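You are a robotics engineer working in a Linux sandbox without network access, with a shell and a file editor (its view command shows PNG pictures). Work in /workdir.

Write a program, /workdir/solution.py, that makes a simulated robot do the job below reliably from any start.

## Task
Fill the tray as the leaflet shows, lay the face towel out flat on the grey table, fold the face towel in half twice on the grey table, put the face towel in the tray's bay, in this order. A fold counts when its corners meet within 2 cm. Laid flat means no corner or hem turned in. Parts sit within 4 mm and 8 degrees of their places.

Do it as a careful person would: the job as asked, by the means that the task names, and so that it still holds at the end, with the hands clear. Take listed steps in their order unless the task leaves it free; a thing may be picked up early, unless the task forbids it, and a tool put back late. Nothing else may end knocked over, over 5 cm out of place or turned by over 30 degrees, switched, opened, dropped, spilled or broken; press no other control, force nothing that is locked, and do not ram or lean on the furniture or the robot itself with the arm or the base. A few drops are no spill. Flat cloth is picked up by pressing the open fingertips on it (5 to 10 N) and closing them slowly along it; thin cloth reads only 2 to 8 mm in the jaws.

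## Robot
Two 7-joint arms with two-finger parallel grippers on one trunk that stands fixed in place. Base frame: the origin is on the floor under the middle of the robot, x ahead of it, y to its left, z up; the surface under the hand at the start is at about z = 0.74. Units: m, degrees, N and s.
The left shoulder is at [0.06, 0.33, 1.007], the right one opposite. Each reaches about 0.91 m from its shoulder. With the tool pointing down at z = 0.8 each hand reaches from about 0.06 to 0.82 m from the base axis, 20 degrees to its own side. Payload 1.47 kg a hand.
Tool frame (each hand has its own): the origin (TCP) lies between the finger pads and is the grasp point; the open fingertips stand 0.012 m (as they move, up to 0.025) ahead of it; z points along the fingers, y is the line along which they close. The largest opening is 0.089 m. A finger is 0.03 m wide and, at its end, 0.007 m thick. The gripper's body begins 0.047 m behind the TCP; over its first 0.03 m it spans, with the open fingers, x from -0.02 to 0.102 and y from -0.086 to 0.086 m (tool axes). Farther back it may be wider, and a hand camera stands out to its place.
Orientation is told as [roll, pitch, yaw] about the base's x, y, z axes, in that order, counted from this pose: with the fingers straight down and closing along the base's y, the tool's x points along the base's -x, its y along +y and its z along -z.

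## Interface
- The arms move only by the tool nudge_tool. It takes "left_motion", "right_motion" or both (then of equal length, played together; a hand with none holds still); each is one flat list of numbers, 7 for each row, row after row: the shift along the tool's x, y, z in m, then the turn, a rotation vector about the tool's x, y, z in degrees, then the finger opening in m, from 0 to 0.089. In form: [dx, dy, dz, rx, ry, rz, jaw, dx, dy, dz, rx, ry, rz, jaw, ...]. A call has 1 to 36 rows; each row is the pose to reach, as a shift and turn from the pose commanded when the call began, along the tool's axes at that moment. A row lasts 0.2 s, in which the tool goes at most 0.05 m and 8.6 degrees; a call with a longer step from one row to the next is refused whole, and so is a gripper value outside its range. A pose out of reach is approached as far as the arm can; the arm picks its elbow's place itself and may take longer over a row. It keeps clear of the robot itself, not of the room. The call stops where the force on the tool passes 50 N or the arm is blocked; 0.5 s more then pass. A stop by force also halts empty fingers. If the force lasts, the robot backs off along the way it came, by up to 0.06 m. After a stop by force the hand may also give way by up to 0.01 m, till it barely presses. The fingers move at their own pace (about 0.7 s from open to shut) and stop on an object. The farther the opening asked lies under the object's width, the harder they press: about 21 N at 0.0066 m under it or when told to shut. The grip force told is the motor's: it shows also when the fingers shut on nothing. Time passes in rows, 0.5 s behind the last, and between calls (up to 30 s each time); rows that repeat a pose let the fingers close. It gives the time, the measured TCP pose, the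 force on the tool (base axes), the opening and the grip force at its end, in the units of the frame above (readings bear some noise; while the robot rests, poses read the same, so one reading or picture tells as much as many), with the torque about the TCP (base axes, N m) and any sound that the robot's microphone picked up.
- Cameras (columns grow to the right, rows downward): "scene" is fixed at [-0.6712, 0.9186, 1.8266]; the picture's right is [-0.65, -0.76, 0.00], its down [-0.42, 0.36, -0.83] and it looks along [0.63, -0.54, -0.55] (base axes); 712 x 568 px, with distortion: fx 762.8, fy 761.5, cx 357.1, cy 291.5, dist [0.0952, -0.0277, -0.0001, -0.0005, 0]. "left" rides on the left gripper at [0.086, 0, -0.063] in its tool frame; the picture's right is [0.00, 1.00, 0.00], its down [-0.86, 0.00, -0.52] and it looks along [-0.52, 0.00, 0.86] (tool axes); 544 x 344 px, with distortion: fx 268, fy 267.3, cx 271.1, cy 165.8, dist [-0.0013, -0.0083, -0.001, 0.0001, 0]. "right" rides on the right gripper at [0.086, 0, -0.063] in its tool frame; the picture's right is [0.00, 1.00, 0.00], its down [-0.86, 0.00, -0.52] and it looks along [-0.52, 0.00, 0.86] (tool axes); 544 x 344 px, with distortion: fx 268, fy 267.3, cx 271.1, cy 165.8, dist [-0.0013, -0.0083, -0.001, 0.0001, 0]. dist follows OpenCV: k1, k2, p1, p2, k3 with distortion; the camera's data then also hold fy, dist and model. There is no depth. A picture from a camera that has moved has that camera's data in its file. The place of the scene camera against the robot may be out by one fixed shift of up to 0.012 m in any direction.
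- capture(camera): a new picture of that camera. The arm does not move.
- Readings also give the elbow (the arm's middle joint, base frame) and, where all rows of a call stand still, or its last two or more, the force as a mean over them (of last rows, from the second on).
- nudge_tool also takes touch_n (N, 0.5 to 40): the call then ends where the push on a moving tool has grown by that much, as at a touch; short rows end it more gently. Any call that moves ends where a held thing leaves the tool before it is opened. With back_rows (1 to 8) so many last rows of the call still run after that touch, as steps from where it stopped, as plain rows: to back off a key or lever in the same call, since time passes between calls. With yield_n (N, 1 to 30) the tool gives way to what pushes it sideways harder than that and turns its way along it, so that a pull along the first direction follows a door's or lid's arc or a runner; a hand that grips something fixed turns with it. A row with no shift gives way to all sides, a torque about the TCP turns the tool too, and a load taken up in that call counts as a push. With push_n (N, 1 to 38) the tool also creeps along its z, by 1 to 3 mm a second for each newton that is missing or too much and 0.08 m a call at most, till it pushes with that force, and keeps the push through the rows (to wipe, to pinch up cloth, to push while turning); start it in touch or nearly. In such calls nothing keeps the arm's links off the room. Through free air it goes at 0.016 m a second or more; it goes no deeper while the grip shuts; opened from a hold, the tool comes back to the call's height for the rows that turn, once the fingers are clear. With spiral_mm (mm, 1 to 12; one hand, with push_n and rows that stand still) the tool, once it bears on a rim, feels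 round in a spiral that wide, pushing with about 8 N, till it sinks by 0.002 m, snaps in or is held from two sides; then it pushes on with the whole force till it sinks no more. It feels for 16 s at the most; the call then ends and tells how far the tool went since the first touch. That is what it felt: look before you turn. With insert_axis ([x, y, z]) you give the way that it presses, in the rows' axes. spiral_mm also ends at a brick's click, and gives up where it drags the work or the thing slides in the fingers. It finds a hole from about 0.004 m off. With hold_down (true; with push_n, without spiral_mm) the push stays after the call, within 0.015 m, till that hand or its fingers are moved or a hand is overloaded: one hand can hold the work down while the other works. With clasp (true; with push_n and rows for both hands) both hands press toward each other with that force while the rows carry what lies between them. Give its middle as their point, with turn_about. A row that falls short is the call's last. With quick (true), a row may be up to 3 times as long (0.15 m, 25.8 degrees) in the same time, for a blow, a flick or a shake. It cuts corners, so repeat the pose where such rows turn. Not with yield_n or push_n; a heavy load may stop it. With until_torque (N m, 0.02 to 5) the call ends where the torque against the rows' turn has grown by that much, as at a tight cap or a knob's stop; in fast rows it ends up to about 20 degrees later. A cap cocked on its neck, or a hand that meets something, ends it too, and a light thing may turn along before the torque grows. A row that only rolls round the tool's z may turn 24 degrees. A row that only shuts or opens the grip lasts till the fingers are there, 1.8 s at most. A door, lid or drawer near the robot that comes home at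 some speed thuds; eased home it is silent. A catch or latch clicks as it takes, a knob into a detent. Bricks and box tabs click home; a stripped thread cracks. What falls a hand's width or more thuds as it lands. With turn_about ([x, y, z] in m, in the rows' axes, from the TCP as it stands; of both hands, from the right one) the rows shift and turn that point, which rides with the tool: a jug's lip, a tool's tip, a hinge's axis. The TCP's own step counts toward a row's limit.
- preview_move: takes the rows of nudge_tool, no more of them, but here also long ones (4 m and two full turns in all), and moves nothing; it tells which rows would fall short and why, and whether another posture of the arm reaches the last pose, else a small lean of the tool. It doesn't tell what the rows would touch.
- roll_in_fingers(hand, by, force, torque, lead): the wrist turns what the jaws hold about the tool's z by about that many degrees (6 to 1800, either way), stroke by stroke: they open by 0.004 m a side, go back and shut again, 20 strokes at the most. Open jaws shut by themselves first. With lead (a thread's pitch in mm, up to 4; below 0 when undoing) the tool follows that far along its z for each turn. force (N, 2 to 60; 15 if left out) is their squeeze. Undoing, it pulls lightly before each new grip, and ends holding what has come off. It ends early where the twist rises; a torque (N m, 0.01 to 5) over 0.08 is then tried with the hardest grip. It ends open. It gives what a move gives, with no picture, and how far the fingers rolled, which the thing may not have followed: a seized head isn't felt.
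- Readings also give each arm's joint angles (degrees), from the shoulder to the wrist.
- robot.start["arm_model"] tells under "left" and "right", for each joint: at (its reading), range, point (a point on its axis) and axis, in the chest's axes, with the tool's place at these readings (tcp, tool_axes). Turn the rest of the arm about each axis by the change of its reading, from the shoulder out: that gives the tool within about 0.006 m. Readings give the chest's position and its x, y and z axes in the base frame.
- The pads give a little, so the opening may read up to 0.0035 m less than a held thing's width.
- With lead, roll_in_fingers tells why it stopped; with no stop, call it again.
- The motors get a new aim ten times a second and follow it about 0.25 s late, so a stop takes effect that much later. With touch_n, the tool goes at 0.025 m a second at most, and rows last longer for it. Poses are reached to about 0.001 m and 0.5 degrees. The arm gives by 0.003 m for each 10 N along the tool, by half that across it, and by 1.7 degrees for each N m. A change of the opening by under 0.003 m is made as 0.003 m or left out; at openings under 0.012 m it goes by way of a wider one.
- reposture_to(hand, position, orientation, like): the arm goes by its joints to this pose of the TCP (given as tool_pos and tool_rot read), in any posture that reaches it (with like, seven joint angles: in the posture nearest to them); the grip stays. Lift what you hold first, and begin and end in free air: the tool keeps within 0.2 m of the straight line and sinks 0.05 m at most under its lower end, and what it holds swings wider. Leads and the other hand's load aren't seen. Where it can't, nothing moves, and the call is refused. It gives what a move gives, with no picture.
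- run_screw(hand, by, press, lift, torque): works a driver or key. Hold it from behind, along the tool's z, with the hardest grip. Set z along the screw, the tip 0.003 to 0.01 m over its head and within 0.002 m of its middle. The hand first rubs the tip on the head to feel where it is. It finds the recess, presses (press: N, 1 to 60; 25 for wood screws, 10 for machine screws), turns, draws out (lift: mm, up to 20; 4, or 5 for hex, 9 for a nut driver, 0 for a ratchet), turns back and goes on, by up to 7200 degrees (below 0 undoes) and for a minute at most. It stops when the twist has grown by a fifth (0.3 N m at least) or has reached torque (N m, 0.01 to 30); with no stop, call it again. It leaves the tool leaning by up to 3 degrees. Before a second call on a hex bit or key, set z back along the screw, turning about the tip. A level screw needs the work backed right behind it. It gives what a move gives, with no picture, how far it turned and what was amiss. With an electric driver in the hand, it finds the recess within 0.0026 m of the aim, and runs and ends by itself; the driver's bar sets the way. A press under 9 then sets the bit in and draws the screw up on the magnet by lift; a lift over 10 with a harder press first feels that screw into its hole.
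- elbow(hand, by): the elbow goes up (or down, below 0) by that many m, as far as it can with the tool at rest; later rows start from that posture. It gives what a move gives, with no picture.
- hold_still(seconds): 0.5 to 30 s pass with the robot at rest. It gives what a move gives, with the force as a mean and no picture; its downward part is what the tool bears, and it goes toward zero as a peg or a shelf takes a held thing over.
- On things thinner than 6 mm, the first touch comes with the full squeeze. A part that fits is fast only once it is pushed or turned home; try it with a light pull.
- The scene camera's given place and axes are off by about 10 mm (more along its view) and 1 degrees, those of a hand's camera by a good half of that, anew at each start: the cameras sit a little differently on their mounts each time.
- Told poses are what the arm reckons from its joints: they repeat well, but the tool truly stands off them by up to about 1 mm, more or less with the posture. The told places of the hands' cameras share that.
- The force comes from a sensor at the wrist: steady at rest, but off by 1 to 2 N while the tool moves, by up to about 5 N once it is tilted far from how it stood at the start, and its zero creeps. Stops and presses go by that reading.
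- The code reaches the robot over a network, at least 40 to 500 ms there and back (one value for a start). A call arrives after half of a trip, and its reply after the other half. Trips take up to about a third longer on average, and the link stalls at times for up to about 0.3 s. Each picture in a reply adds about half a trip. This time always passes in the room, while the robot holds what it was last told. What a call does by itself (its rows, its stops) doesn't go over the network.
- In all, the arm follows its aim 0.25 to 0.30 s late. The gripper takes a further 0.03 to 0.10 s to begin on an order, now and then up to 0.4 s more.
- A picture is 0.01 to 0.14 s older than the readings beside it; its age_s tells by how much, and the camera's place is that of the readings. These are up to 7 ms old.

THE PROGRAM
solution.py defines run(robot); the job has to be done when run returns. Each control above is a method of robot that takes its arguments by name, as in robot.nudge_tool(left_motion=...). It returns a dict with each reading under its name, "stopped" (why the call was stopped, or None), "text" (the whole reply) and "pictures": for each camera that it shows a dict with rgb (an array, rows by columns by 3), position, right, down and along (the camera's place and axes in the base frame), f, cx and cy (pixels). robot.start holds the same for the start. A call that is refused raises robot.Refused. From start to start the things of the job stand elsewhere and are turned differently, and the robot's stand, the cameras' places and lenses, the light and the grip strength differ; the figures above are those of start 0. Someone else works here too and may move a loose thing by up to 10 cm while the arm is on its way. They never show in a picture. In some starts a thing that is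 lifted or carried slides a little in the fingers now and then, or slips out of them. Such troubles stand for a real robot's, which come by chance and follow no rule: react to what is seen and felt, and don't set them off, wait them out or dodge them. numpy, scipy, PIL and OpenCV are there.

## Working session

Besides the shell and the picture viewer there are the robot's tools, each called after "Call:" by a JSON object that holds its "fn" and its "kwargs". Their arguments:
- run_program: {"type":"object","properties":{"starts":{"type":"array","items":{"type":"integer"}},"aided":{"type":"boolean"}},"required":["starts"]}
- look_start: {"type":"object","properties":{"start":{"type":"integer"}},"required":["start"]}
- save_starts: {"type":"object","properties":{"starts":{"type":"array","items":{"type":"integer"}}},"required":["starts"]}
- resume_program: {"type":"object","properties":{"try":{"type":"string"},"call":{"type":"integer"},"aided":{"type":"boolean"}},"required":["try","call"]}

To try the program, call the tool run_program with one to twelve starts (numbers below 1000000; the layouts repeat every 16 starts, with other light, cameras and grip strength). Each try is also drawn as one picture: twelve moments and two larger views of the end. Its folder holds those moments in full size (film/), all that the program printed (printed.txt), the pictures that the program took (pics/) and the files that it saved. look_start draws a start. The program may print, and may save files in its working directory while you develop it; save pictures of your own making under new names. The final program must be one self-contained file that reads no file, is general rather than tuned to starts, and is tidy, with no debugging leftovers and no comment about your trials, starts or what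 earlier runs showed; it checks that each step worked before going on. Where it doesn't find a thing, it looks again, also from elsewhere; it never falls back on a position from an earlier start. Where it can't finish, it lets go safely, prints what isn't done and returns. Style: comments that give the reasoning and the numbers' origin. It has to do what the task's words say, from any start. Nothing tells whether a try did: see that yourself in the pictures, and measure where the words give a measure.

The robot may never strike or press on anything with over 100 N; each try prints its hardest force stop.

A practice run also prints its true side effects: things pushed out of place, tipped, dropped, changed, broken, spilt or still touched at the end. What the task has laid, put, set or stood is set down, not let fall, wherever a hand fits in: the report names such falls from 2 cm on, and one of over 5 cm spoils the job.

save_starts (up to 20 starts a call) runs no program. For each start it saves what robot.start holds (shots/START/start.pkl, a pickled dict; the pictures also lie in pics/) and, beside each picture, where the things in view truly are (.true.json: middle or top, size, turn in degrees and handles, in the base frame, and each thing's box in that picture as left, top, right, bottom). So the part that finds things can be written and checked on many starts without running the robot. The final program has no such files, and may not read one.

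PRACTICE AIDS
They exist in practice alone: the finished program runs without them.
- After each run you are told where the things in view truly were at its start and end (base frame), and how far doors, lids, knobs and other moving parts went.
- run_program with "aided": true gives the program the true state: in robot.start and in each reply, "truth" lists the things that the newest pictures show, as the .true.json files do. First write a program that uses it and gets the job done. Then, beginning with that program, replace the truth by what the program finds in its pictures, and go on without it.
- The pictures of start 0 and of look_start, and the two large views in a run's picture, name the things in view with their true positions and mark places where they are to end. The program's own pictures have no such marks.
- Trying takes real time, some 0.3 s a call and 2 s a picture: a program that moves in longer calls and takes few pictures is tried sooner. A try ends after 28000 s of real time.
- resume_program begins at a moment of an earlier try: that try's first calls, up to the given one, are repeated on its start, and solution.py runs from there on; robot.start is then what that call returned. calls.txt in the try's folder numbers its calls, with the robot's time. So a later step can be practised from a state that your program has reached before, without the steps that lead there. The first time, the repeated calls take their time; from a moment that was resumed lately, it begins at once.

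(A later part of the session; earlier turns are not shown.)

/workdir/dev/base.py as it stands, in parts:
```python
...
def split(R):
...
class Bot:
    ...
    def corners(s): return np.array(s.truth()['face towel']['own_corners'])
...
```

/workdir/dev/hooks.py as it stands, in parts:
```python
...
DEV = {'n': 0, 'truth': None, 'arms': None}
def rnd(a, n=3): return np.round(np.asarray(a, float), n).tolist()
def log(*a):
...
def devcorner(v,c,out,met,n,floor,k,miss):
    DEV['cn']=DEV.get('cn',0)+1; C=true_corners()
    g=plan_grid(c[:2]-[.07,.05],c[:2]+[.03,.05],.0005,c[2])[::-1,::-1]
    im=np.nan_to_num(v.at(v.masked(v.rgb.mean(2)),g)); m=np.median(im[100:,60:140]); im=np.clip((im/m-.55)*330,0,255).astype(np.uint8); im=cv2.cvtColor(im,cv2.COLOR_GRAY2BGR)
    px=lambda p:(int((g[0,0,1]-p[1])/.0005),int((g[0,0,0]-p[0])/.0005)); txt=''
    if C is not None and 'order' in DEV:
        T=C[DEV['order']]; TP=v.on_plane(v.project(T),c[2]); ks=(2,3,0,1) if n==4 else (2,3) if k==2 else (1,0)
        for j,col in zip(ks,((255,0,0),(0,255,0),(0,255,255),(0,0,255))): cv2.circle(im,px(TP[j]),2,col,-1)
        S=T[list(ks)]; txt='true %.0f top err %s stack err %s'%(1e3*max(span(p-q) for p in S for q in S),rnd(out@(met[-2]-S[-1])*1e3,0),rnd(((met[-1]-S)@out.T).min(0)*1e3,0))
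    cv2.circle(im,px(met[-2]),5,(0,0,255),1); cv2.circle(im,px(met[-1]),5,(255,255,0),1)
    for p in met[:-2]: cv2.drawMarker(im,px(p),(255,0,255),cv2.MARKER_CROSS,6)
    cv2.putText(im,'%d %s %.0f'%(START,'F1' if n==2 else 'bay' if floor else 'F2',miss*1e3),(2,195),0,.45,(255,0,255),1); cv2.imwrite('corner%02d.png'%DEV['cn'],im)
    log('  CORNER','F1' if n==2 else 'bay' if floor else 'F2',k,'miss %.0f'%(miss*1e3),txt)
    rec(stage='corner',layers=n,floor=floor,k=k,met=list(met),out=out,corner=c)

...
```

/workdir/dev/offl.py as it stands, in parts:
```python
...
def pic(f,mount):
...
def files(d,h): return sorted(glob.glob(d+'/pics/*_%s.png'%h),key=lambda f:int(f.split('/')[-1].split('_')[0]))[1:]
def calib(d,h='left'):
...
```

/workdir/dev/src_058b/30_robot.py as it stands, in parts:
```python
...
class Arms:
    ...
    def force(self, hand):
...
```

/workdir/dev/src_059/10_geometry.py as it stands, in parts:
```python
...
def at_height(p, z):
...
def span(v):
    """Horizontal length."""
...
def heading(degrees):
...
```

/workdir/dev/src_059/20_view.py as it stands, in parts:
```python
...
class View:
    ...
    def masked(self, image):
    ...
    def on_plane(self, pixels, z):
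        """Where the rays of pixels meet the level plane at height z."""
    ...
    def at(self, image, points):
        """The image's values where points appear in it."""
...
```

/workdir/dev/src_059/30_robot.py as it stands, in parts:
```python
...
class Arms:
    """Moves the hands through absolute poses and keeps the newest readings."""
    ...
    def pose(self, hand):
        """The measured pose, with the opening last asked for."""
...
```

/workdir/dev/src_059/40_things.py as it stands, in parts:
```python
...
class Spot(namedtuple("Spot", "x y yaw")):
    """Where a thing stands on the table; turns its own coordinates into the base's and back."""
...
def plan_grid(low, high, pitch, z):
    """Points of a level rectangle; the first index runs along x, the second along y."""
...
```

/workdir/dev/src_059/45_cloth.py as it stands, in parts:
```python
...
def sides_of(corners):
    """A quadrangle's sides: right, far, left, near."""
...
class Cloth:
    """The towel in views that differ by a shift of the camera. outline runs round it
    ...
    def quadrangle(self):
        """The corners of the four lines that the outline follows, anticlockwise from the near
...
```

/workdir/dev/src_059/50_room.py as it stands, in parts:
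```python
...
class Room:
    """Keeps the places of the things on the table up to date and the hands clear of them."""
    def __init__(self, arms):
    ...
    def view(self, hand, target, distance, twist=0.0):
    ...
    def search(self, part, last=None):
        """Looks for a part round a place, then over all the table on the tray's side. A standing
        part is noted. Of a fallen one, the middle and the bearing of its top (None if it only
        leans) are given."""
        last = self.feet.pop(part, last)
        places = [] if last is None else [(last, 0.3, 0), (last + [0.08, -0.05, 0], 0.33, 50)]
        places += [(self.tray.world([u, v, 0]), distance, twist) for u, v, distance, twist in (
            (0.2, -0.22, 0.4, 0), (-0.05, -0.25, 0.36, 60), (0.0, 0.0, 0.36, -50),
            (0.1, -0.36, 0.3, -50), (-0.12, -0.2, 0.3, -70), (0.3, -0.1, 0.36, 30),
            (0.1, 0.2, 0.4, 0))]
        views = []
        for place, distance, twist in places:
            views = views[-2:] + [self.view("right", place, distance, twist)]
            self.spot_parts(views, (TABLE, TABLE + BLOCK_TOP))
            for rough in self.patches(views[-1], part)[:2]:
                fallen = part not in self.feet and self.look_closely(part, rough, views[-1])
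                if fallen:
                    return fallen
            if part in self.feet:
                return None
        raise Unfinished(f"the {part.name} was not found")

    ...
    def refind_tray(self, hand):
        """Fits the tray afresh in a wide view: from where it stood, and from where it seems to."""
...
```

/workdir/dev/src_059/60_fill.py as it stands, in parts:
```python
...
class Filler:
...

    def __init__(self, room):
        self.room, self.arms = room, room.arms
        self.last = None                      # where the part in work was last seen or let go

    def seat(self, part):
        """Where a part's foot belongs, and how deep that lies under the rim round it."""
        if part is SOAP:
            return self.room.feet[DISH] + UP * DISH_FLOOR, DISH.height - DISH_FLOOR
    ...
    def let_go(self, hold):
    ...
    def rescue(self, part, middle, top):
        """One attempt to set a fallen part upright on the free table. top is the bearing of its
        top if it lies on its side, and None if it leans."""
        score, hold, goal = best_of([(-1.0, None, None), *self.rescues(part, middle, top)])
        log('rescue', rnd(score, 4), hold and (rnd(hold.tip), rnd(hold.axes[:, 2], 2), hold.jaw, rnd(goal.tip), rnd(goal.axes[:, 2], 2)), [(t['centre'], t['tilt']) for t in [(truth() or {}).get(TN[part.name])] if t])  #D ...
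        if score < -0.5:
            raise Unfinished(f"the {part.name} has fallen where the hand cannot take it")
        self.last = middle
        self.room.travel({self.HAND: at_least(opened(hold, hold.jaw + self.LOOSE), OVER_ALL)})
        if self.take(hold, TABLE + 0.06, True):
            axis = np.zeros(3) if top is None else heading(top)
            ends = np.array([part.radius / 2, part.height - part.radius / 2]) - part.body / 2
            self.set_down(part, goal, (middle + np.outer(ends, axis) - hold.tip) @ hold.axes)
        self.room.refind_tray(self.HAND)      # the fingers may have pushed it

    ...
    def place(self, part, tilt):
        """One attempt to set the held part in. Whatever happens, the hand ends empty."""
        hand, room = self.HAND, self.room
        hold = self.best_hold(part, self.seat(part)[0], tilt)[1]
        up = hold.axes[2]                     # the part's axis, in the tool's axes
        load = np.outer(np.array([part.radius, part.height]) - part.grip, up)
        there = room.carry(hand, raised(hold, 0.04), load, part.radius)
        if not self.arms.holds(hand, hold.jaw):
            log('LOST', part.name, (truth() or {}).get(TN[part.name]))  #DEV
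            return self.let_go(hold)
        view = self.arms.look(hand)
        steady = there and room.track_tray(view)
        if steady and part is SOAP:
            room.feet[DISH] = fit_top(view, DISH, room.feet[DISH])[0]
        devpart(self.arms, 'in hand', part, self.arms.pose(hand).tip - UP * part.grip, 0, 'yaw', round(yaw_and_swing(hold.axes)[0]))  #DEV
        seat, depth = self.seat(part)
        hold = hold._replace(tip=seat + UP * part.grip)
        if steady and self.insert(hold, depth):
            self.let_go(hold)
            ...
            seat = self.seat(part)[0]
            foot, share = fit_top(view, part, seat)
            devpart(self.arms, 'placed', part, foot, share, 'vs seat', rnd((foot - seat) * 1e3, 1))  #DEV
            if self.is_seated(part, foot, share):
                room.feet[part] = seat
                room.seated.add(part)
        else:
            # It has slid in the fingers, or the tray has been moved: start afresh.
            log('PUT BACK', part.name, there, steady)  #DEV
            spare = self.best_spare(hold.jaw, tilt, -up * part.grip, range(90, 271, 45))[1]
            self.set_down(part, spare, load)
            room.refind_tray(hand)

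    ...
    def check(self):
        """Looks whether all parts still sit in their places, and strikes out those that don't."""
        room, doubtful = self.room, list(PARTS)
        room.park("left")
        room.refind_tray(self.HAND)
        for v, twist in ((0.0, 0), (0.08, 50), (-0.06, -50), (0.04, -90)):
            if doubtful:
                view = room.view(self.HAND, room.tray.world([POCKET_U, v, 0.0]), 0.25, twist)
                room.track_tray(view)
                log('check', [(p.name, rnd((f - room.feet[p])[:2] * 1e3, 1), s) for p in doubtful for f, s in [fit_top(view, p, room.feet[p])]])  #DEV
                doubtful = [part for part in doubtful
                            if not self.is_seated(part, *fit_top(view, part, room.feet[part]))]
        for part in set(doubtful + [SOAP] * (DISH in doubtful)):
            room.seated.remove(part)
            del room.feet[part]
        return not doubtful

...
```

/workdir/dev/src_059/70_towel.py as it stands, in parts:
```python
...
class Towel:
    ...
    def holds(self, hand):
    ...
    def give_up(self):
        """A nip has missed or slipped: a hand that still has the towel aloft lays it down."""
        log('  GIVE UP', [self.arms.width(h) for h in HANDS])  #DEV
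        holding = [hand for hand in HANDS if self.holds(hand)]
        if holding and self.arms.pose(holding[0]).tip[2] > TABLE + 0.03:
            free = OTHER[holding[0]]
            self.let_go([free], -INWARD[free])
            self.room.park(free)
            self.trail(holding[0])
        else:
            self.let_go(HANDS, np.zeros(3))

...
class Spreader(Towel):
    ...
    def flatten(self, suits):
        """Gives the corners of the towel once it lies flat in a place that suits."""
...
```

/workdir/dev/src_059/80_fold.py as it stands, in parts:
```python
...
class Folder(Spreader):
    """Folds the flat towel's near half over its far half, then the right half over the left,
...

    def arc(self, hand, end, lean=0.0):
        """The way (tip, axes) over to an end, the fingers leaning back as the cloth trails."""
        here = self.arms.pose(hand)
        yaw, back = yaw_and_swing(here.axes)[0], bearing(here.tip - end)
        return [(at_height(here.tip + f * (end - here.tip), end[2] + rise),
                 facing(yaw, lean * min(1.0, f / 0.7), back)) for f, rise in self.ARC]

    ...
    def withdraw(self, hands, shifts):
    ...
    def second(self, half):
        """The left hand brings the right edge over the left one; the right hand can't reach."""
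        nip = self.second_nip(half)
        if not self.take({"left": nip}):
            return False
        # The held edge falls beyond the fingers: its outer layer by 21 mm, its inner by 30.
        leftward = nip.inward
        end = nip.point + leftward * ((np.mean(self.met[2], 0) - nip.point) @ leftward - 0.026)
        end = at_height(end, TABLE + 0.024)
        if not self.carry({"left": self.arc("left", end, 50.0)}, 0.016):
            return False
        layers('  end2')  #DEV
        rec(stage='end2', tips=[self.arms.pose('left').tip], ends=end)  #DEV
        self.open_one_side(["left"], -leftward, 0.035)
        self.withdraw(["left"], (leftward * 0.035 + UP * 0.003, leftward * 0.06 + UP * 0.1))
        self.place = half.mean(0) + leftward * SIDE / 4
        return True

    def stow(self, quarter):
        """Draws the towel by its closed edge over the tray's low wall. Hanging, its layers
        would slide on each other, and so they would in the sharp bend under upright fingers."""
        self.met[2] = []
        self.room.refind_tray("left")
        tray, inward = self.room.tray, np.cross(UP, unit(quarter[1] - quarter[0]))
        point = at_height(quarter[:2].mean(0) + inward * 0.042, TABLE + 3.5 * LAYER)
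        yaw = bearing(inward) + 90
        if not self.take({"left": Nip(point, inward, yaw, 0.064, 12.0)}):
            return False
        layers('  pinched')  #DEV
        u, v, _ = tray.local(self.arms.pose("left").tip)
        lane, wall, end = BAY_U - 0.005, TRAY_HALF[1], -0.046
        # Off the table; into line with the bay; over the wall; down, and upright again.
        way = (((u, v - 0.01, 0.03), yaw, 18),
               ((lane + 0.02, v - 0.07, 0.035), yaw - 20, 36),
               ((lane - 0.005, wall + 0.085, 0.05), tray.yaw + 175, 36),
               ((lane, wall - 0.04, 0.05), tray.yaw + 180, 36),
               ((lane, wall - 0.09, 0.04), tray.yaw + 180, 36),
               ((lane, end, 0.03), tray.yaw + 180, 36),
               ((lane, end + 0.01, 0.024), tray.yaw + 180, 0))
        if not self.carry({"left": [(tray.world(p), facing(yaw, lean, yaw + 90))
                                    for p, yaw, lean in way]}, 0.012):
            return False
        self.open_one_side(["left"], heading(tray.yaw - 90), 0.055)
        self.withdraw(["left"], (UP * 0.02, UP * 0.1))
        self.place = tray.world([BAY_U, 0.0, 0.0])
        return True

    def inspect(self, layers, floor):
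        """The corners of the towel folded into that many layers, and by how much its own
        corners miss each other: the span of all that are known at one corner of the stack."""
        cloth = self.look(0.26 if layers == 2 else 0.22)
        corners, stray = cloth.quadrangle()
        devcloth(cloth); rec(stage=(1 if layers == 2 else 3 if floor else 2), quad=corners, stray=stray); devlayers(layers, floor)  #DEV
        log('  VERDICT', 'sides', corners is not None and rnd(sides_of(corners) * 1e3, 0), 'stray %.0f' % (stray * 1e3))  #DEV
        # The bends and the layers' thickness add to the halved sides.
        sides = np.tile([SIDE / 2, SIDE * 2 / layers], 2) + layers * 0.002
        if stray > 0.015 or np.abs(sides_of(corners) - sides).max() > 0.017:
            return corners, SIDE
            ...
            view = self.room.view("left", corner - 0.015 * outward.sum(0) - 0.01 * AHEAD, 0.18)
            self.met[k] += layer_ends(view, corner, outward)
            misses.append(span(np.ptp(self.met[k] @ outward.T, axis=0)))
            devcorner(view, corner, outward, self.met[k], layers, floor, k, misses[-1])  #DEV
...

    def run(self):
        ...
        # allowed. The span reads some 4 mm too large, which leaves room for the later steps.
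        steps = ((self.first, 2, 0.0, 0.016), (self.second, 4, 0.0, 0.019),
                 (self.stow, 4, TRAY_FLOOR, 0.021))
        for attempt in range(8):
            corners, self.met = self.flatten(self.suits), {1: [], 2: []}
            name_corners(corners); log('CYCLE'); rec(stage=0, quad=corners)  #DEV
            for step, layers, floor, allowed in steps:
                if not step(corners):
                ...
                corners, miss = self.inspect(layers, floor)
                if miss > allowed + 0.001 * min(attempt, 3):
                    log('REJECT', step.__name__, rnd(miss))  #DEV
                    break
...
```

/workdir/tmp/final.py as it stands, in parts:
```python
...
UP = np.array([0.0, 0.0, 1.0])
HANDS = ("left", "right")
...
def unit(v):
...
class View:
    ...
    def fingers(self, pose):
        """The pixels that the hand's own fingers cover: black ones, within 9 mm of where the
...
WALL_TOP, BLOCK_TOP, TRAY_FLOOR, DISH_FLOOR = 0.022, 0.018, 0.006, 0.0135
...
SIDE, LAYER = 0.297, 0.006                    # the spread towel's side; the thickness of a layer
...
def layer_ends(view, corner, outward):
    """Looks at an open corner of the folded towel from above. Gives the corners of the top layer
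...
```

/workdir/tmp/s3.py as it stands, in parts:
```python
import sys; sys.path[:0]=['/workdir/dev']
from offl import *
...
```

```bash
cd /workdir && python3 - <<'EOF'
def rep(f,a,b):
    s=open(f).read(); assert s.count(a)==1,(f,a); open(f,'w').write(s.replace(a,b))
F='src/80_fold.py'
rep(F,'''        self.met[2] = []
        self.room.refind_tray("left")
        tray, inward = self.room.tray, np.cross(UP, unit(quarter[1] - quarter[0]))
''','''        ahead = unit(quarter[1] - quarter[0])
        self.across = np.ptp(self.met[2] @ ahead)
        self.room.refind_tray("left")
        tray, inward = self.room.tray, np.cross(UP, ahead)
''')
rep(F,'''            self.met[k] += layer_ends(view, corner, outward)
''','''            top, stack = layer_ends(view, corner, outward)
            if floor:
                # The drag leaves the corners' span across it as it was, but may roll the bend.
                # The top and bottom layers are one sheet, 11 mm of which lie in that bend: what
                # the top one has gained, the bottom one, hidden under it, has lost.
                gained = max((top - corners[1]) @ outward[1] - (SIDE - 0.011) / 2, 0.0)
                self.met[k] = [stack - outward[0] * self.across, top - outward[1] * 2 * gained]
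            self.met[k] += [top, stack]
''')
rep(F,'''(self.stow, 4, TRAY_FLOOR, 0.021))''','''(self.stow, 4, TRAY_FLOOR, 0.022))''')
rep(F,'''                if miss > allowed + 0.001 * min(attempt, 3):
''','''                if miss > allowed + 0.001 * min(attempt, 2):
                    print(f"The towel lies untidily {where}, and is laid out afresh.")
''')
rep(F,'''        steps = ((self.first, 2, 0.0, 0.016), (self.second, 4, 0.0, 0.019),
                 (self.stow, 4, TRAY_FLOOR, 0.022))
''','''        steps = ((self.first, "after the first fold", 2, 0.0, 0.016),
                 (self.second, "after the second fold", 4, 0.0, 0.019),
                 (self.stow, "in the bay", 4, TRAY_FLOOR, 0.022))
''')
rep(F,'for step, layers, floor, allowed in steps:','for step, where, layers, floor, allowed in steps:')
rep(F,'''            corners, self.met = self.flatten(self.suits), {1: [], 2: []}
''','''            corners, self.met = self.flatten(self.suits), {1: [], 2: []}
''')
rep(F,'''    def arc(self, hand, end, lean=0.0):
''','''    def __init__(self, room):
        super().__init__(room)
        self.met = {}                         # far corner of the stack: the layers' corners there
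        self.across = 0.0                     # their span along the closed edge, on the table

    def arc(self, hand, end, lean=0.0):
''')
F='src/60_fill.py'
rep(F,'''            return self.let_go(hold)
''','''            print(f"The {part.name} has slipped out of the fingers.")
            return self.let_go(hold)
''')
rep(F,'''            log('PUT BACK', part.name, there, steady)  #DEV
''','''            log('PUT BACK', part.name, there, steady)  #DEV
            print(f"The {part.name} does not go in, and is set down to be taken afresh.")
''')
rep(F,'''        self.last = middle
''','''        print(f"The {part.name} does not stand upright, and is being set up again.")
        self.last = middle
''')
rep(F,'''        for part in set(doubtful + [SOAP] * (DISH in doubtful)):
''','''        for part in set(doubtful + [SOAP] * (DISH in doubtful)):
            print(f"The {part.name} is not seen in its place.")
''')
F='src/70_towel.py'
rep(F,'''        holding = [hand for hand in HANDS if self.holds(hand)]
''','''        print("A hold on the towel has missed or slipped.")
        holding = [hand for hand in HANDS if self.holds(hand)]
''')
F='src/50_room.py'
rep(F,'''        last = self.feet.pop(part, last)
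''','''        print(f"Looking for the {part.name}.")
        last = self.feet.pop(part, last)
''')
EOF
python3 dev/final.py; python3 tmp/lint.py tmp/final.py; sed -n '/def inspect/,/^# ---/p' tmp/final.py
```

```text
1935 lines
unused globals []
attrs never read set()
blank runs [] False
    def inspect(self, layers, floor):
        """The corners of the towel folded into that many layers, and by how much its own
        corners miss each other: the span of all that are known at one corner of the stack."""
        cloth = self.look(0.26 if layers == 2 else 0.22)
        corners, stray = cloth.quadrangle()
        # The bends and the layers' thickness add to the halved sides.
        sides = np.tile([SIDE / 2, SIDE * 2 / layers], 2) + layers * 0.002
        if stray > 0.015 or np.abs(sides_of(corners) - sides).max() > 0.017:
            return corners, SIDE
        out_of_bay = np.abs(self.room.tray.local(corners)[:, :2] - [BAY_U, 0]) - BAY_HALF
        if floor and out_of_bay.max() > 0.003:
            return corners, SIDE
        misses = []
        for k in (1, 2) if layers == 2 else (2,):
            outward = np.array([unit(corners[k] - corners[k + way]) for way in (1, -1)])
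            corner = at_height(corners[k], TABLE + floor + (layers - 0.4) * LAYER)
            view = self.room.view("left", corner - 0.015 * outward.sum(0) - 0.01 * AHEAD, 0.18)
            top, stack = layer_ends(view, corner, outward)
            if floor:
                # The drag leaves the corners' span across it as it was, but may roll the bend.
                # The top and bottom layers are one sheet, 11 mm of which lie in that bend: what
                # the top one has gained, the bottom one, hidden under it, has lost.
                gained = max((top - corners[1]) @ outward[1] - (SIDE - 0.011) / 2, 0.0)
                self.met[k] = [stack - outward[0] * self.across, top - outward[1] * 2 * gained]
            self.met[k] += [top, stack]
            misses.append(span(np.ptp(self.met[k] @ outward.T, axis=0)))
        return corners, max(misses)

    def run(self):
        # Each step with the layers that it leaves, their height over the table, and the miss
        # allowed. The span reads some 4 mm too large, which leaves room for the later steps.
        steps = ((self.first, "after the first fold", 2, 0.0, 0.016),
                 (self.second, "after the second fold", 4, 0.0, 0.019),
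                 (self.stow, "in the bay", 4, TRAY_FLOOR, 0.022))
        for attempt in range(8):
            corners, self.met = self.flatten(self.suits), {1: [], 2: []}
            for step, where, layers, floor, allowed in steps:
                if not step(corners):
                    self.give_up()
                    break
                corners, miss = self.inspect(layers, floor)
                if miss > allowed + 0.001 * min(attempt, 2):
                    print(f"The towel lies untidily {where}, and is laid out afresh.")
                    break
            else:
                return
        raise Unfinished("the towel could not be folded and laid in with its corners together")


# ---------------------------------------------------------------------------------------
```

```bash
cd /workdir && python3 - <<'EOF'
import cv2,numpy as np,glob
def sheet(s,h,lo,hi,out,cols=8):
    fs=sorted(glob.glob('runs/059_start%d/pics/*_%s.png'%(s,h)),key=lambda f:int(f.split('/')[-1].split('_')[0]))[lo:hi]
    ims=[]
    for f in fs:
        im=cv2.resize(cv2.imread(f),(204,129),interpolation=cv2.INTER_AREA); cv2.putText(im,f.split('/')[-1][:3],(2,12),0,.45,(0,255,255),1); ims.append(im)
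    while len(ims)%cols: ims.append(ims[0]*0)
    return np.vstack([np.hstack(ims[k:k+cols]) for k in range(0,len(ims),cols)])
for s in (1659,1660,1665,1670): print(s,[len(glob.glob('runs/059_start%d/pics/*_%s.png'%(s,h))) for h in ('left','right')])
cv2.imwrite('tmp/a.png',sheet(1670,'left',6,200,'',10))
EOF
```

```text
1659 [71, 28]
1660 [53, 29]
1665 [38, 44]
1670 [80, 28]
```

View /workdir/tmp/a.png

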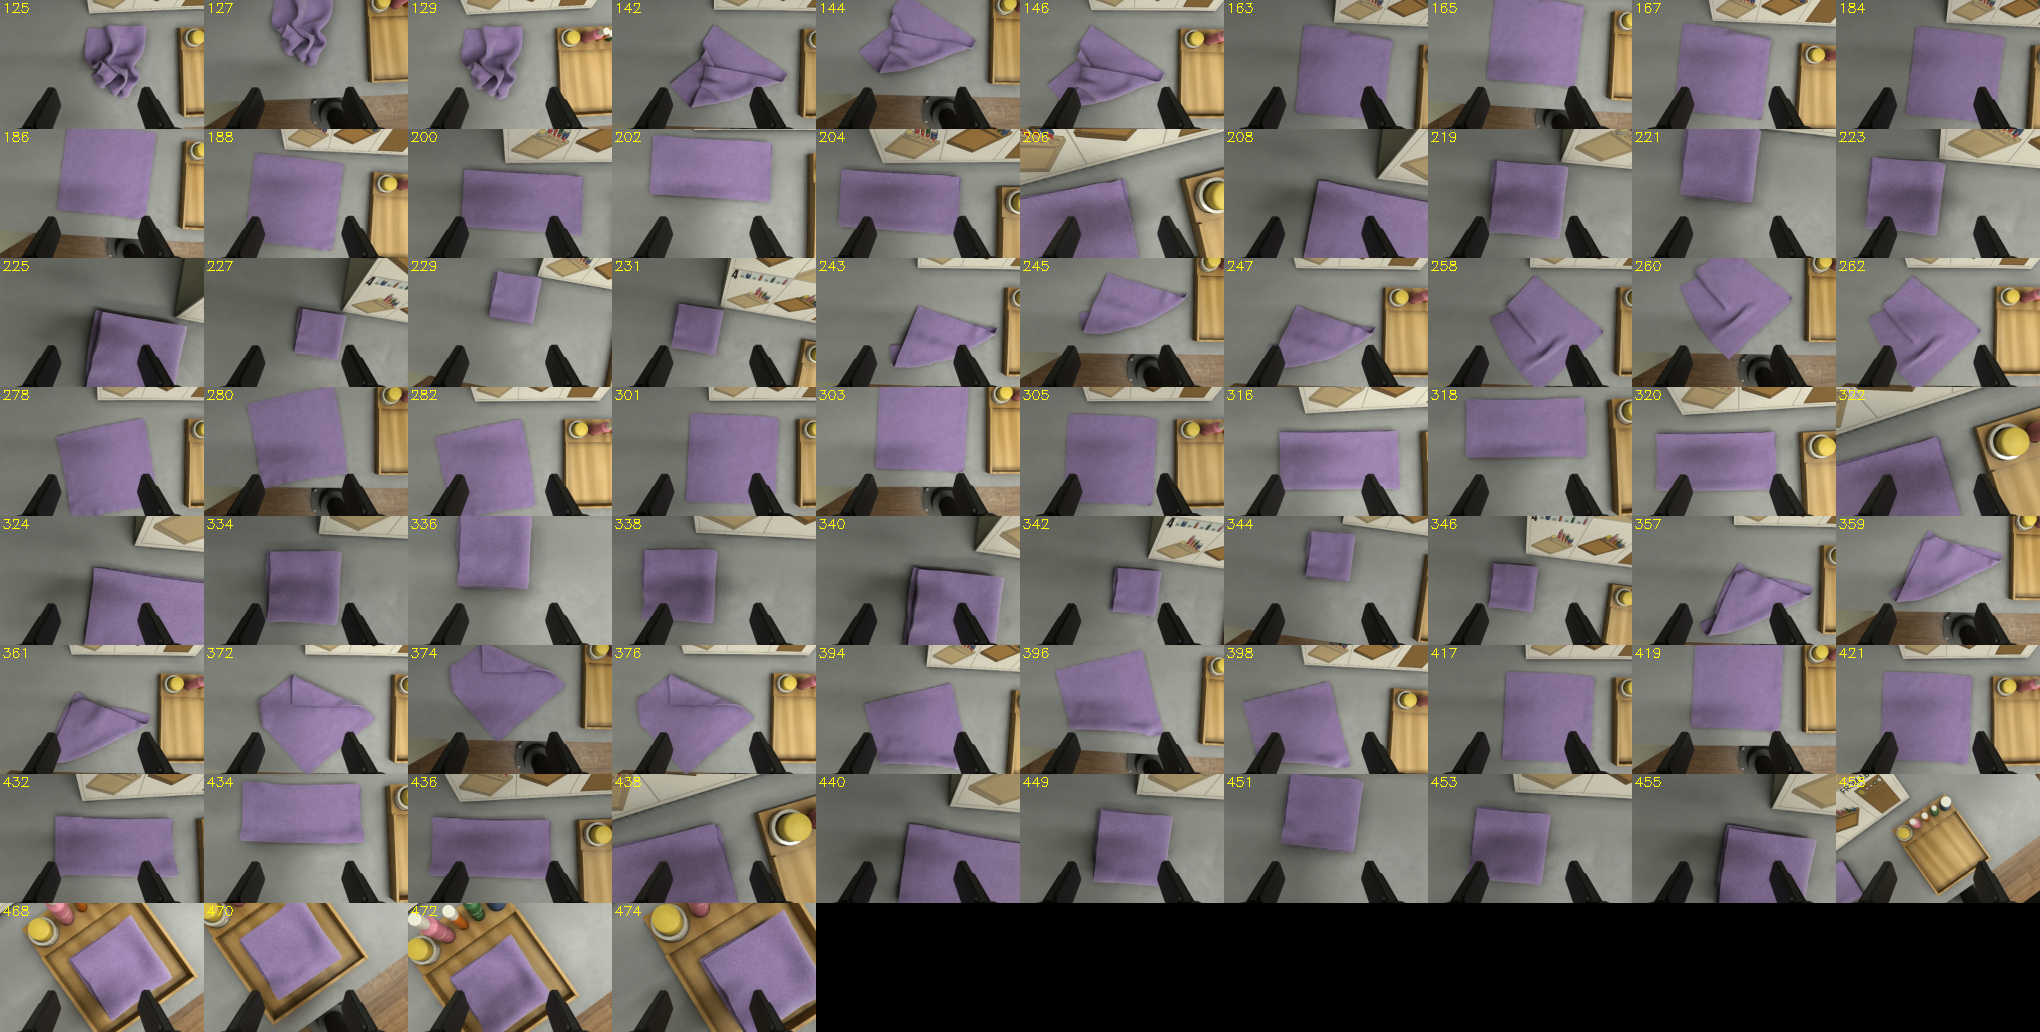

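```bash
cd /workdir && cat > tmp/s5.py <<'EOF'
import sys; sys.path[:0]=['/workdir/dev']
from offl import *
ims=[]
for s in map(int,sys.argv[2:]):
    d='runs/%s_start%d'%(sys.argv[1],s); m,tray=calib(d); F=files(d,'left')[5:]; V=[pic(f,m) for f in F]
    dist=[round((v.told_place[2]-S.TABLE)/-v.told_axes[2,2],2) for v in V]
    k=0; met={1:[],2:[]}
    while k<len(V)-3:
        if abs(dist[k+3]-.18)<.012 and abs(dist[k]-.18)>.02 and abs(dist[k+2]-.18)>.02:
            two=k+4<len(V) and abs(dist[k+4]-.18)<.012; n=2 if two else 4
            mid=np.mean([v.on_plane(v.centre,S.TABLE) for v in V[k:k+3]],0); floor=.006*(abs(mid[1]-tray.y)<.1)
            Q,stray=S.Cloth(V[k:k+3],mid).quadrangle()
            if two: met={1:[],2:[]}
            if floor: met[2]=[]
            for j,c in enumerate((1,2) if two else (2,)):
                o=np.array([S.unit(Q[c]-Q[c+w]) for w in (1,-1)]); p=S.at_height(Q[c],S.TABLE+floor+(n-.4)*S.LAYER); v=V[k+3+j]
                met[c]+=S.layer_ends(v,p,o); A=np.array(met[c])@o.T; miss=S.span(np.ptp(A,axis=0))
                print(s,F[k+3+j].split('/')[-1][:3],n,floor,c,'miss %.0f'%(miss*1e3),S.rnd((A-A[-1])*1e3,0),S.rnd(S.sides_of(Q)*1e3,0))
                if n==4 and not floor:
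                    g=S.plan_grid(p[:2]-[.07,.05],p[:2]+[.03,.05],.0004,p[2])[::-1,::-1]
                    im=np.nan_to_num(v.at(v.masked(v.rgb.mean(2)),g)); mm=np.median(im[130:,120:200]); im=np.clip((im/mm-.55)*330,0,255).astype(np.uint8); im=cv2.cvtColor(im,cv2.COLOR_GRAY2BGR)[:250,:250].copy()
                    px=lambda q:(int((g[0,0,1]-q[1])/.0004),int((g[0,0,0]-q[0])/.0004))
                    for q,col in zip(met[c],((255,0,255),(255,0,0),(0,0,255),(255,255,0))): cv2.circle(im,px(q),4,col,1)
                    cv2.putText(im,'%d %s %.0f'%(s,F[k+3].split('/')[-1][:3],miss*1e3),(2,245),0,.55,(0,255,255),2); ims.append(im)
            k+=4+two
        else: k+=1
while len(ims)%6: ims.append(ims[0]*0)
cv2.imwrite('tmp/a.png',np.vstack([np.hstack(ims[k:k+6]) for k in range(0,len(ims),6)]))
EOF
python3 tmp/s5.py 059 1659 1660 1661 1662 1663 1664 1665 1666 1667 1668 1669 1670 | grep ' 4 0.0 '
```

```text
1659 242 4 0.0 2 miss 20 [[-2.0, -11.0], [1.0, -9.0], [-5.0, -19.0], [0.0, 0.0]] [154.0, 163.0, 150.0, 151.0]
1659 413 4 0.0 2 miss 14 [[-3.0, -4.0], [-0.0, -2.0], [1.0, -14.0], [0.0, 0.0]] [153.0, 160.0, 155.0, 154.0]
1660 340 4 0.0 2 miss 14 [[-4.0, -9.0], [-1.0, -6.0], [-4.0, -13.0], [0.0, 0.0]] [154.0, 160.0, 152.0, 152.0]
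1661 222 4 0.0 2 miss 13 [[-5.0, -10.0], [2.0, -9.0], [-3.0, -11.0], [0.0, 0.0]] [157.0, 160.0, 148.0, 150.0]
1662 209 4 0.0 2 miss 17 [[-3.0, -17.0], [-0.0, -16.0], [-2.0, -13.0], [0.0, 0.0]] [154.0, 160.0, 150.0, 150.0]
1663 248 4 0.0 2 miss 17 [[-1.0, -8.0], [1.0, -6.0], [-8.0, -14.0], [0.0, 0.0]] [152.0, 161.0, 149.0, 148.0]
1664 238 4 0.0 2 miss 17 [[-3.0, -3.0], [2.0, -2.0], [-3.0, -16.0], [0.0, 0.0]] [156.0, 161.0, 147.0, 153.0]
1665 328 4 0.0 2 miss 14 [[-3.0, -12.0], [1.0, -10.0], [-2.0, -14.0], [0.0, 0.0]] [156.0, 162.0, 153.0, 154.0]
1666 231 4 0.0 2 miss 14 [[-1.0, -6.0], [2.0, -4.0], [-3.0, -13.0], [0.0, 0.0]] [155.0, 163.0, 150.0, 153.0]
1667 237 4 0.0 2 miss 17 [[-11.0, -6.0], [-2.0, -4.0], [-2.0, -12.0], [0.0, 0.0]] [159.0, 164.0, 152.0, 152.0]
1668 247 4 0.0 2 miss 12 [[-0.0, -9.0], [2.0, -7.0], [-2.0, -12.0], [0.0, 0.0]] [156.0, 160.0, 151.0, 152.0]
1669 230 4 0.0 2 miss 13 [[-7.0, -9.0], [1.0, -7.0], [-3.0, -11.0], [0.0, 0.0]] [154.0, 159.0, 150.0, 151.0]
1670 225 4 0.0 2 miss 41 [[-5.0, -40.0], [-3.0, -39.0], [-2.0, -14.0], [0.0, 0.0]] [156.0, 162.0, 154.0, 150.0]
1670 340 4 0.0 2 miss 39 [[-5.0, -39.0], [-2.0, -37.0], [-4.0, -11.0], [0.0, 0.0]] [157.0, 158.0, 150.0, 148.0]
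1670 455 4 0.0 2 miss 13 [[-2.0, -10.0], [1.0, -8.0], [-7.0, -7.0], [0.0, 0.0]] [152.0, 160.0, 151.0, 152.0]
```

View /workdir/tmp/a.png

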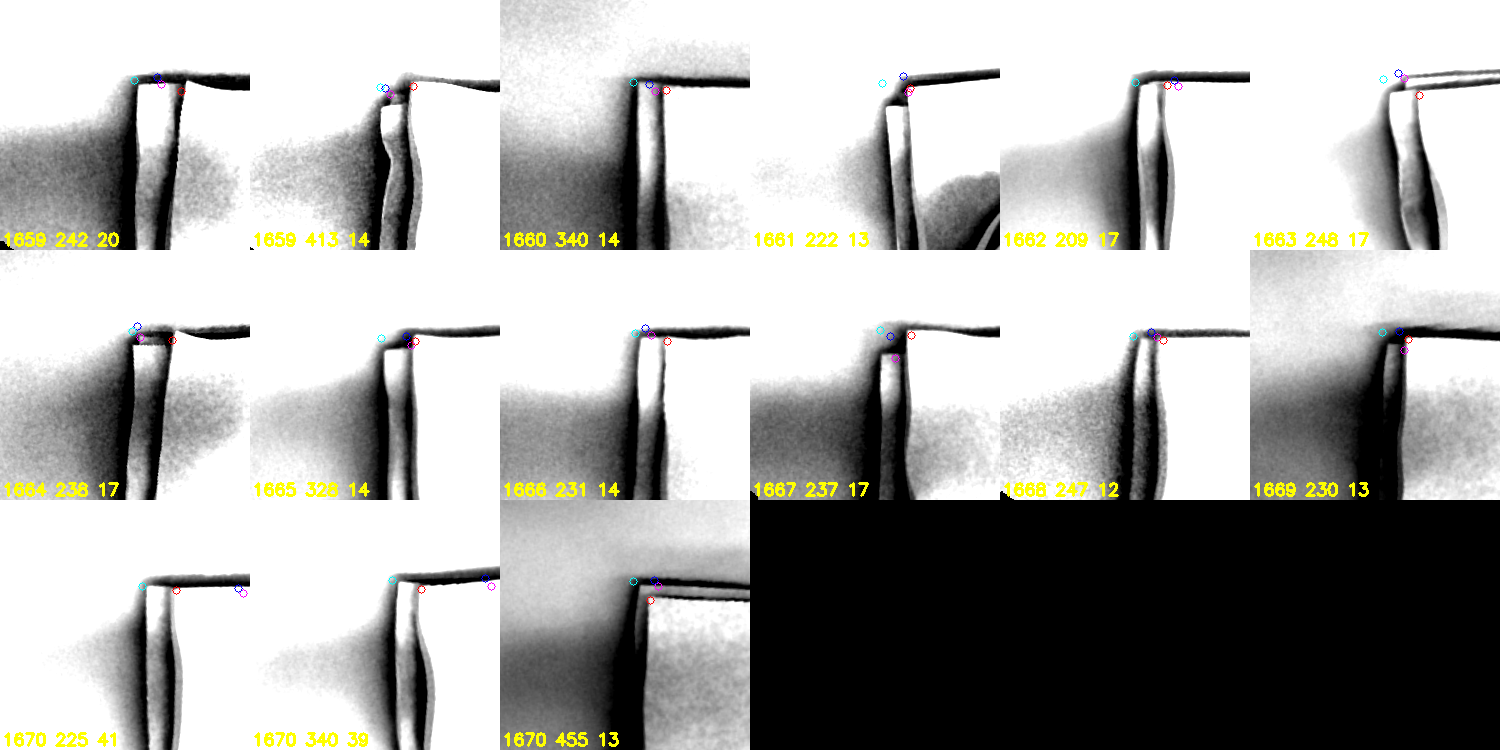

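```bash
cd /workdir && cat > tmp/s6.py <<'EOF'
import sys; sys.path[:0]=['/workdir/dev']
from offl import *
d='runs/059_start1670'; m,tray=calib(d)
for ns in ((184,186,188),(200,202,204),(219,221,223),(301,303,305),(316,318,320),(334,336,338),(417,419,421),(432,434,436),(449,451,453)):
    V=[pic(d+'/pics/%d_left.png'%n,m) for n in ns]; mid=np.mean([v.on_plane(v.centre,S.TABLE) for v in V],0)
    Q,stray=S.Cloth(V,mid).quadrangle(); print(ns[0],S.rnd(Q[:,:2]))
EOF
python3 tmp/s6.py; grep -n capture runs/059_start1670/calls.txt | awk -F'[: ]' '$2>170 && $2<215 {printf "%s ", $2}'; echo; sed -n 183,203p runs/059_start1670/calls.txt | tr '\n' ';'
```

```text
184 [[0.472, 0.166], [0.767, 0.146], [0.786, 0.446], [0.488, 0.464]]
200 [[0.619, 0.152], [0.769, 0.148], [0.787, 0.452], [0.639, 0.462]]
219 [[0.639, 0.336], [0.796, 0.333], [0.79, 0.495], [0.637, 0.485]]
301 [[0.455, 0.126], [0.75, 0.111], [0.763, 0.411], [0.465, 0.425]]
316 [[0.6, 0.114], [0.749, 0.113], [0.761, 0.416], [0.613, 0.424]]
334 [[0.615, 0.3], [0.771, 0.301], [0.761, 0.459], [0.611, 0.449]]
417 [[0.452, 0.129], [0.749, 0.115], [0.764, 0.413], [0.466, 0.425]]
432 [[0.598, 0.115], [0.746, 0.122], [0.767, 0.417], [0.619, 0.431]]
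449 [[0.609, 0.279], [0.761, 0.268], [0.77, 0.427], [0.619, 0.431]]
172 174 183 185 187 189 191 193 195 205 207 209 
183 379.8 s capture;184 380.9 s nudge_tool;185 381.0 s capture;186 382.9 s nudge_tool;187 383.0 s capture;188 385.9 s nudge_tool;189 385.9 s capture;190 387.7 s nudge_tool;191 387.8 s capture;192 389.3 s nudge_tool;193 389.4 s capture;194 391.7 s nudge_tool;195 391.8 s capture;196 394.1 s nudge_tool;197 395.9 s nudge_tool;198 399.2 s nudge_tool;199 403.3 s nudge_tool;200 407.3 s nudge_tool;201 413.3 s nudge_tool;202 414.6 s nudge_tool;203 416.6 s nudge_tool;
```

```bash
cd /workdir && cat > dev/probe.py <<'EOF'
def run(robot):
    s=robot.start
    print('tool',s['left_tool_pos'],s['left_tool_rot'],s['left_width'],s['left_ft_force'], s.get('stopped'))
    r=robot.capture(camera='left')
    r=robot.capture(camera='scene')
EOF
cp dev/probe.py solution.py
```

```text
(no output)
```

Call:
{"fn": "resume_program", "kwargs": {"try": "059_start1670", "call": 201, "aided": true}}

```text
start 1670: the program ran to its end; ended at 414 s after 2 calls; force stops 0; side effects: gt towel is still touched; picture: runs/065_start1670/film.png
truly, at the start (base frame, m): small soap dish middle [0.75, -0.361, 0.751], turned -162.0 degrees; bath foam bottle middle [0.88, -0.253, 0.782], turned 1.0 degrees; lip balm stick middle [0.53, -0.309, 0.771], turned -5.0 degrees; body oil bottle middle [0.587, -0.323, 0.776], turned -175.0 degrees; foot soak jar middle [0.646, -0.356, 0.766], turned 121.0 degrees; round guest soap middle [0.709, -0.251, 0.751], turned 60.0 degrees; face towel middle [0.633, 0.264, 0.757], its own corners [[0.599, 0.331, 0.743], [0.51, 0.251, 0.743], [0.748, 0.189, 0.743], [0.751, 0.354, 0.745]], 41% lying open; grey table top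 [0.77, 0.159, 0.74], turned 90.0 degrees; tray's bay top [0.561, -0.066, 0.746], turned 90.0 degrees; guest tray middle [0.595, -0.066, 0.751], turned -90.0 degrees
truly, at the end (base frame, m): small soap dish middle [0.704, 0.017, 0.757], turned -131.0 degrees; bath foam bottle middle [0.704, -0.038, 0.788], turned -50.0 degrees; lip balm stick middle [0.704, -0.076, 0.777], turned 14.0 degrees; body oil bottle middle [0.704, -0.113, 0.782], turned -87.0 degrees; foot soak jar middle [0.704, -0.159, 0.772], turned 138.0 degrees; round guest soap middle [0.703, 0.015, 0.771], turned 81.0 degrees; face towel middle [0.561, 0.281, 0.75], its own corners [[0.619, 0.119, 0.753], [0.641, 0.355, 0.743], [0.536, 0.435, 0.743], [0.675, 0.342, 0.743]], 46% lying open; grey table top [0.77, 0.159, 0.74], turned 90.0 degrees; guest tray middle [0.595, -0.066, 0.751], turned -90.0 degrees; leaflet middle [0.9, 0.139, 0.873], turned -89.0 degrees
tool [0.5922, 0.1152, 0.7789] [0.1, 0.4, 179.8] 0.0045 [-0.1, -0.2, 1.4] None
```

Call:
{"fn": "resume_program", "kwargs": {"try": "059_start1670", "call": 202, "aided": true}}

```text
start 1670: the program ran to its end; ended at 415 s after 2 calls; force stops 0; side effects: gt towel is still touched; picture: runs/066_start1670/film.png
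truly, at the start (base frame, m): small soap dish middle [0.75, -0.361, 0.751], turned -162.0 degrees; bath foam bottle middle [0.88, -0.253, 0.782], turned 1.0 degrees; lip balm stick middle [0.53, -0.309, 0.771], turned -5.0 degrees; body oil bottle middle [0.587, -0.323, 0.776], turned -175.0 degrees; foot soak jar middle [0.646, -0.356, 0.766], turned 121.0 degrees; round guest soap middle [0.709, -0.251, 0.751], turned 60.0 degrees; face towel middle [0.633, 0.264, 0.757], its own corners [[0.599, 0.331, 0.743], [0.51, 0.251, 0.743], [0.748, 0.189, 0.743], [0.751, 0.354, 0.745]], 41% lying open; grey table top [0.77, 0.159, 0.74], turned 90.0 degrees; tray's bay top [0.561, -0.066, 0.746], turned 90.0 degrees; guest tray middle [0.595, -0.066, 0.751], turned -90.0 degrees
truly, at the end (base frame, m): small soap dish middle [0.704, 0.017, 0.757], turned -131.0 degrees; bath foam bottle middle [0.704, -0.038, 0.788], turned -50.0 degrees; lip balm stick middle [0.704, -0.076, 0.777], turned 14.0 degrees; body oil bottle middle [0.704, -0.113, 0.782], turned -87.0 degrees; foot soak jar middle [0.704, -0.159, 0.772], turned 138.0 degrees; round guest soap middle [0.703, 0.015, 0.771], turned 81.0 degrees; face towel middle [0.56, 0.283, 0.75], its own corners [[0.618, 0.122, 0.757], [0.641, 0.356, 0.743], [0.536, 0.435, 0.743], [0.675, 0.342, 0.743]], 45% lying open; grey table top [0.77, 0.159, 0.74], turned 90.0 degrees; guest tray middle [0.595, -0.066, 0.751], turned -90.0 degrees; leaflet middle [0.9, 0.139, 0.873], turned -89.0 degrees
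tool [0.5922, 0.1154, 0.7779] [0.1, 0.4, 179.8] 0.0403 [-0.1, -0.5, 0.3] None
```

```bash
cd /workdir && cat > dev/mapcalls.py <<'EOF'
import sys,glob
d=sys.argv[1]
c=[int(l.split()[0]) for l in open(d+'/calls.txt') if 'capture' in l]
p=sorted(int(f.split('/')[-1].split('_')[0]) for f in glob.glob(d+'/pics/*.png')); p=[x for x in p if x]
print(len(c),len(p),[(b,a) for a,b in zip(c,p) if int(sys.argv[2])<=b<=int(sys.argv[3])])
EOF
python3 dev/mapcalls.py runs/059_start1670 200 230; sed -n 172,186p runs/059_start1670/calls.txt | tr '\n' ';'
```

```text
106 106 [(200, 166), (202, 168), (204, 170), (206, 172), (208, 174), (219, 183), (221, 185), (223, 187), (225, 189), (227, 191), (229, 193)]
172 348.1 s capture;173 351.4 s nudge_tool;174 351.5 s capture;175 354.2 s nudge_tool;176 356.4 s nudge_tool;177 358.2 s nudge_tool;178 365.5 s nudge_tool;179 371.9 s nudge_tool;180 373.8 s nudge_tool;181 376.6 s nudge_tool;182 379.7 s nudge_tool;183 379.8 s capture;184 380.9 s nudge_tool;185 381.0 s capture;186 382.9 s nudge_tool;
```

Call:
{"fn": "resume_program", "kwargs": {"try": "059_start1670", "call": 179, "aided": true}}

```text
start 1670: the program ran to its end; ended at 372 s after 2 calls; force stops 0; side effects: gt towel is still touched; picture: runs/067_start1670/film.png
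truly, at the start (base frame, m): small soap dish middle [0.75, -0.361, 0.751], turned -162.0 degrees; bath foam bottle middle [0.88, -0.253, 0.782], turned 1.0 degrees; lip balm stick middle [0.53, -0.309, 0.771], turned -5.0 degrees; body oil bottle middle [0.587, -0.323, 0.776], turned -175.0 degrees; foot soak jar middle [0.646, -0.356, 0.766], turned 121.0 degrees; round guest soap middle [0.709, -0.251, 0.751], turned 60.0 degrees; face towel middle [0.633, 0.264, 0.757], its own corners [[0.599, 0.331, 0.743], [0.51, 0.251, 0.743], [0.748, 0.189, 0.743], [0.751, 0.354, 0.745]], 41% lying open; grey table top [0.77, 0.159, 0.74], turned 90.0 degrees; tray's bay top [0.561, -0.066, 0.746], turned 90.0 degrees; guest tray middle [0.595, -0.066, 0.751], turned -90.0 degrees
truly, at the end (base frame, m): small soap dish middle [0.704, 0.017, 0.757], turned -131.0 degrees; bath foam bottle middle [0.704, -0.038, 0.788], turned -50.0 degrees; lip balm stick middle [0.704, -0.076, 0.777], turned 14.0 degrees; body oil bottle middle [0.704, -0.113, 0.782], turned -87.0 degrees; foot soak jar middle [0.704, -0.159, 0.772], turned 138.0 degrees; round guest soap middle [0.703, 0.015, 0.771], turned 81.0 degrees; face towel middle [0.71, 0.383, 0.753], its own corners [[0.762, 0.406, 0.784], [0.782, 0.448, 0.743], [0.78, 0.451, 0.751], [0.777, 0.452, 0.773]], 25% lying open; grey table top [0.77, 0.159, 0.74], turned 90.0 degrees; tray's bay top [0.561, -0.066, 0.746], turned 90.0 degrees; leaflet middle [0.9, 0.139, 0.873], turned -89.0 degrees
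tool [0.7305, 0.4447, 0.7761] [47.3, 15.4, 176.4] 0.0083 [-0.7, -1.2, 2.8] None
```

Call:
{"fn": "resume_program", "kwargs": {"try": "059_start1670", "call": 180, "aided": true}}

```text
start 1670: the program ran to its end; ended at 374 s after 2 calls; force stops 0; side effects: gt towel is still touched; picture: runs/068_start1670/film.png
truly, at the start (base frame, m): small soap dish middle [0.75, -0.361, 0.751], turned -162.0 degrees; bath foam bottle middle [0.88, -0.253, 0.782], turned 1.0 degrees; lip balm stick middle [0.53, -0.309, 0.771], turned -5.0 degrees; body oil bottle middle [0.587, -0.323, 0.776], turned -175.0 degrees; foot soak jar middle [0.646, -0.356, 0.766], turned 121.0 degrees; round guest soap middle [0.709, -0.251, 0.751], turned 60.0 degrees; face towel middle [0.633, 0.264, 0.757], its own corners [[0.599, 0.331, 0.743], [0.51, 0.251, 0.743], [0.748, 0.189, 0.743], [0.751, 0.354, 0.745]], 41% lying open; grey table top [0.77, 0.159, 0.74], turned 90.0 degrees; tray's bay top [0.561, -0.066, 0.746], turned 90.0 degrees; guest tray middle [0.595, -0.066, 0.751], turned -90.0 degrees
truly, at the end (base frame, m): small soap dish middle [0.704, 0.017, 0.757], turned -131.0 degrees; bath foam bottle middle [0.704, -0.038, 0.788], turned -50.0 degrees; lip balm stick middle [0.704, -0.076, 0.777], turned 14.0 degrees; body oil bottle middle [0.704, -0.113, 0.782], turned -87.0 degrees; foot soak jar middle [0.704, -0.159, 0.772], turned 138.0 degrees; round guest soap middle [0.703, 0.015, 0.771], turned 81.0 degrees; face towel middle [0.71, 0.382, 0.753], its own corners [[0.775, 0.433, 0.788], [0.781, 0.449, 0.743], [0.78, 0.452, 0.751], [0.777, 0.453, 0.771]], 26% lying open; grey table top [0.77, 0.159, 0.74], turned 90.0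 degrees; tray's bay top [0.561, -0.066, 0.746], turned 90.0 degrees; leaflet middle [0.9, 0.139, 0.873], turned -89.0 degrees
tool [0.7268, 0.436, 0.7837] [46.9, 15.4, 176.3] 0.0346 [-0.2, 0.3, 1.5] None
```

```bash
cd /workdir && python3 - <<'EOF'
import cv2,numpy as np,glob
L=[cv2.imread(sorted(glob.glob('runs/%03d_start1670/pics/*left.png'%n))[-1]) for n in (67,68)]
cv2.imwrite('tmp/a.png',np.hstack(L))
EOF
```

```text
(no output)
```

View /workdir/tmp/a.png

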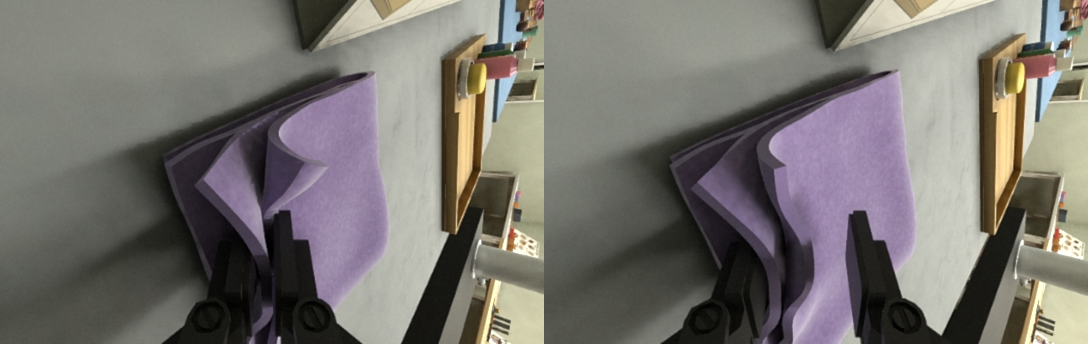

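```bash
cd /workdir && python3 - <<'EOF'
def rep(f,a,b):
    s=open(f).read(); assert s.count(a)==1,(f,a); open(f,'w').write(s.replace(a,b))
rep('src/80_fold.py','''        self.withdraw(["left"], (leftward * 0.035 + UP * 0.003, leftward * 0.06 + UP * 0.1))
''','''        # Leaned for reach, the 30 mm wide finger has a corner on the stack and would drag it.
        rise = UP * 0.015 * abs(self.arms.pose("left").axes[2, 0])
        self.withdraw(["left"], (rise, rise + leftward * 0.035 + UP * 0.003,
                                 leftward * 0.06 + UP * 0.1))
''')
EOF
cat > dev/w1.py <<'EOF'
def run(robot):
    a=Arms(robot); DEV['arms']=a; room=Room(a); room.tray=Spot(.595,-.066,0); room.edge=.4; F=Folder(room); leftward=heading(86.5)
    rise = UP * 0.015 * abs(a.pose("left").axes[2, 0])
    F.withdraw(["left"], (rise,)); print(rise,a.force('left'))
    F.withdraw(["left"], (leftward * 0.035 + UP * 0.003, leftward * 0.06 + UP * 0.1-rise))
    room.view('left',np.array([.71,.38,.74]),.25)
EOF
sh dev/build.sh w1
```

```text
(no output)
```

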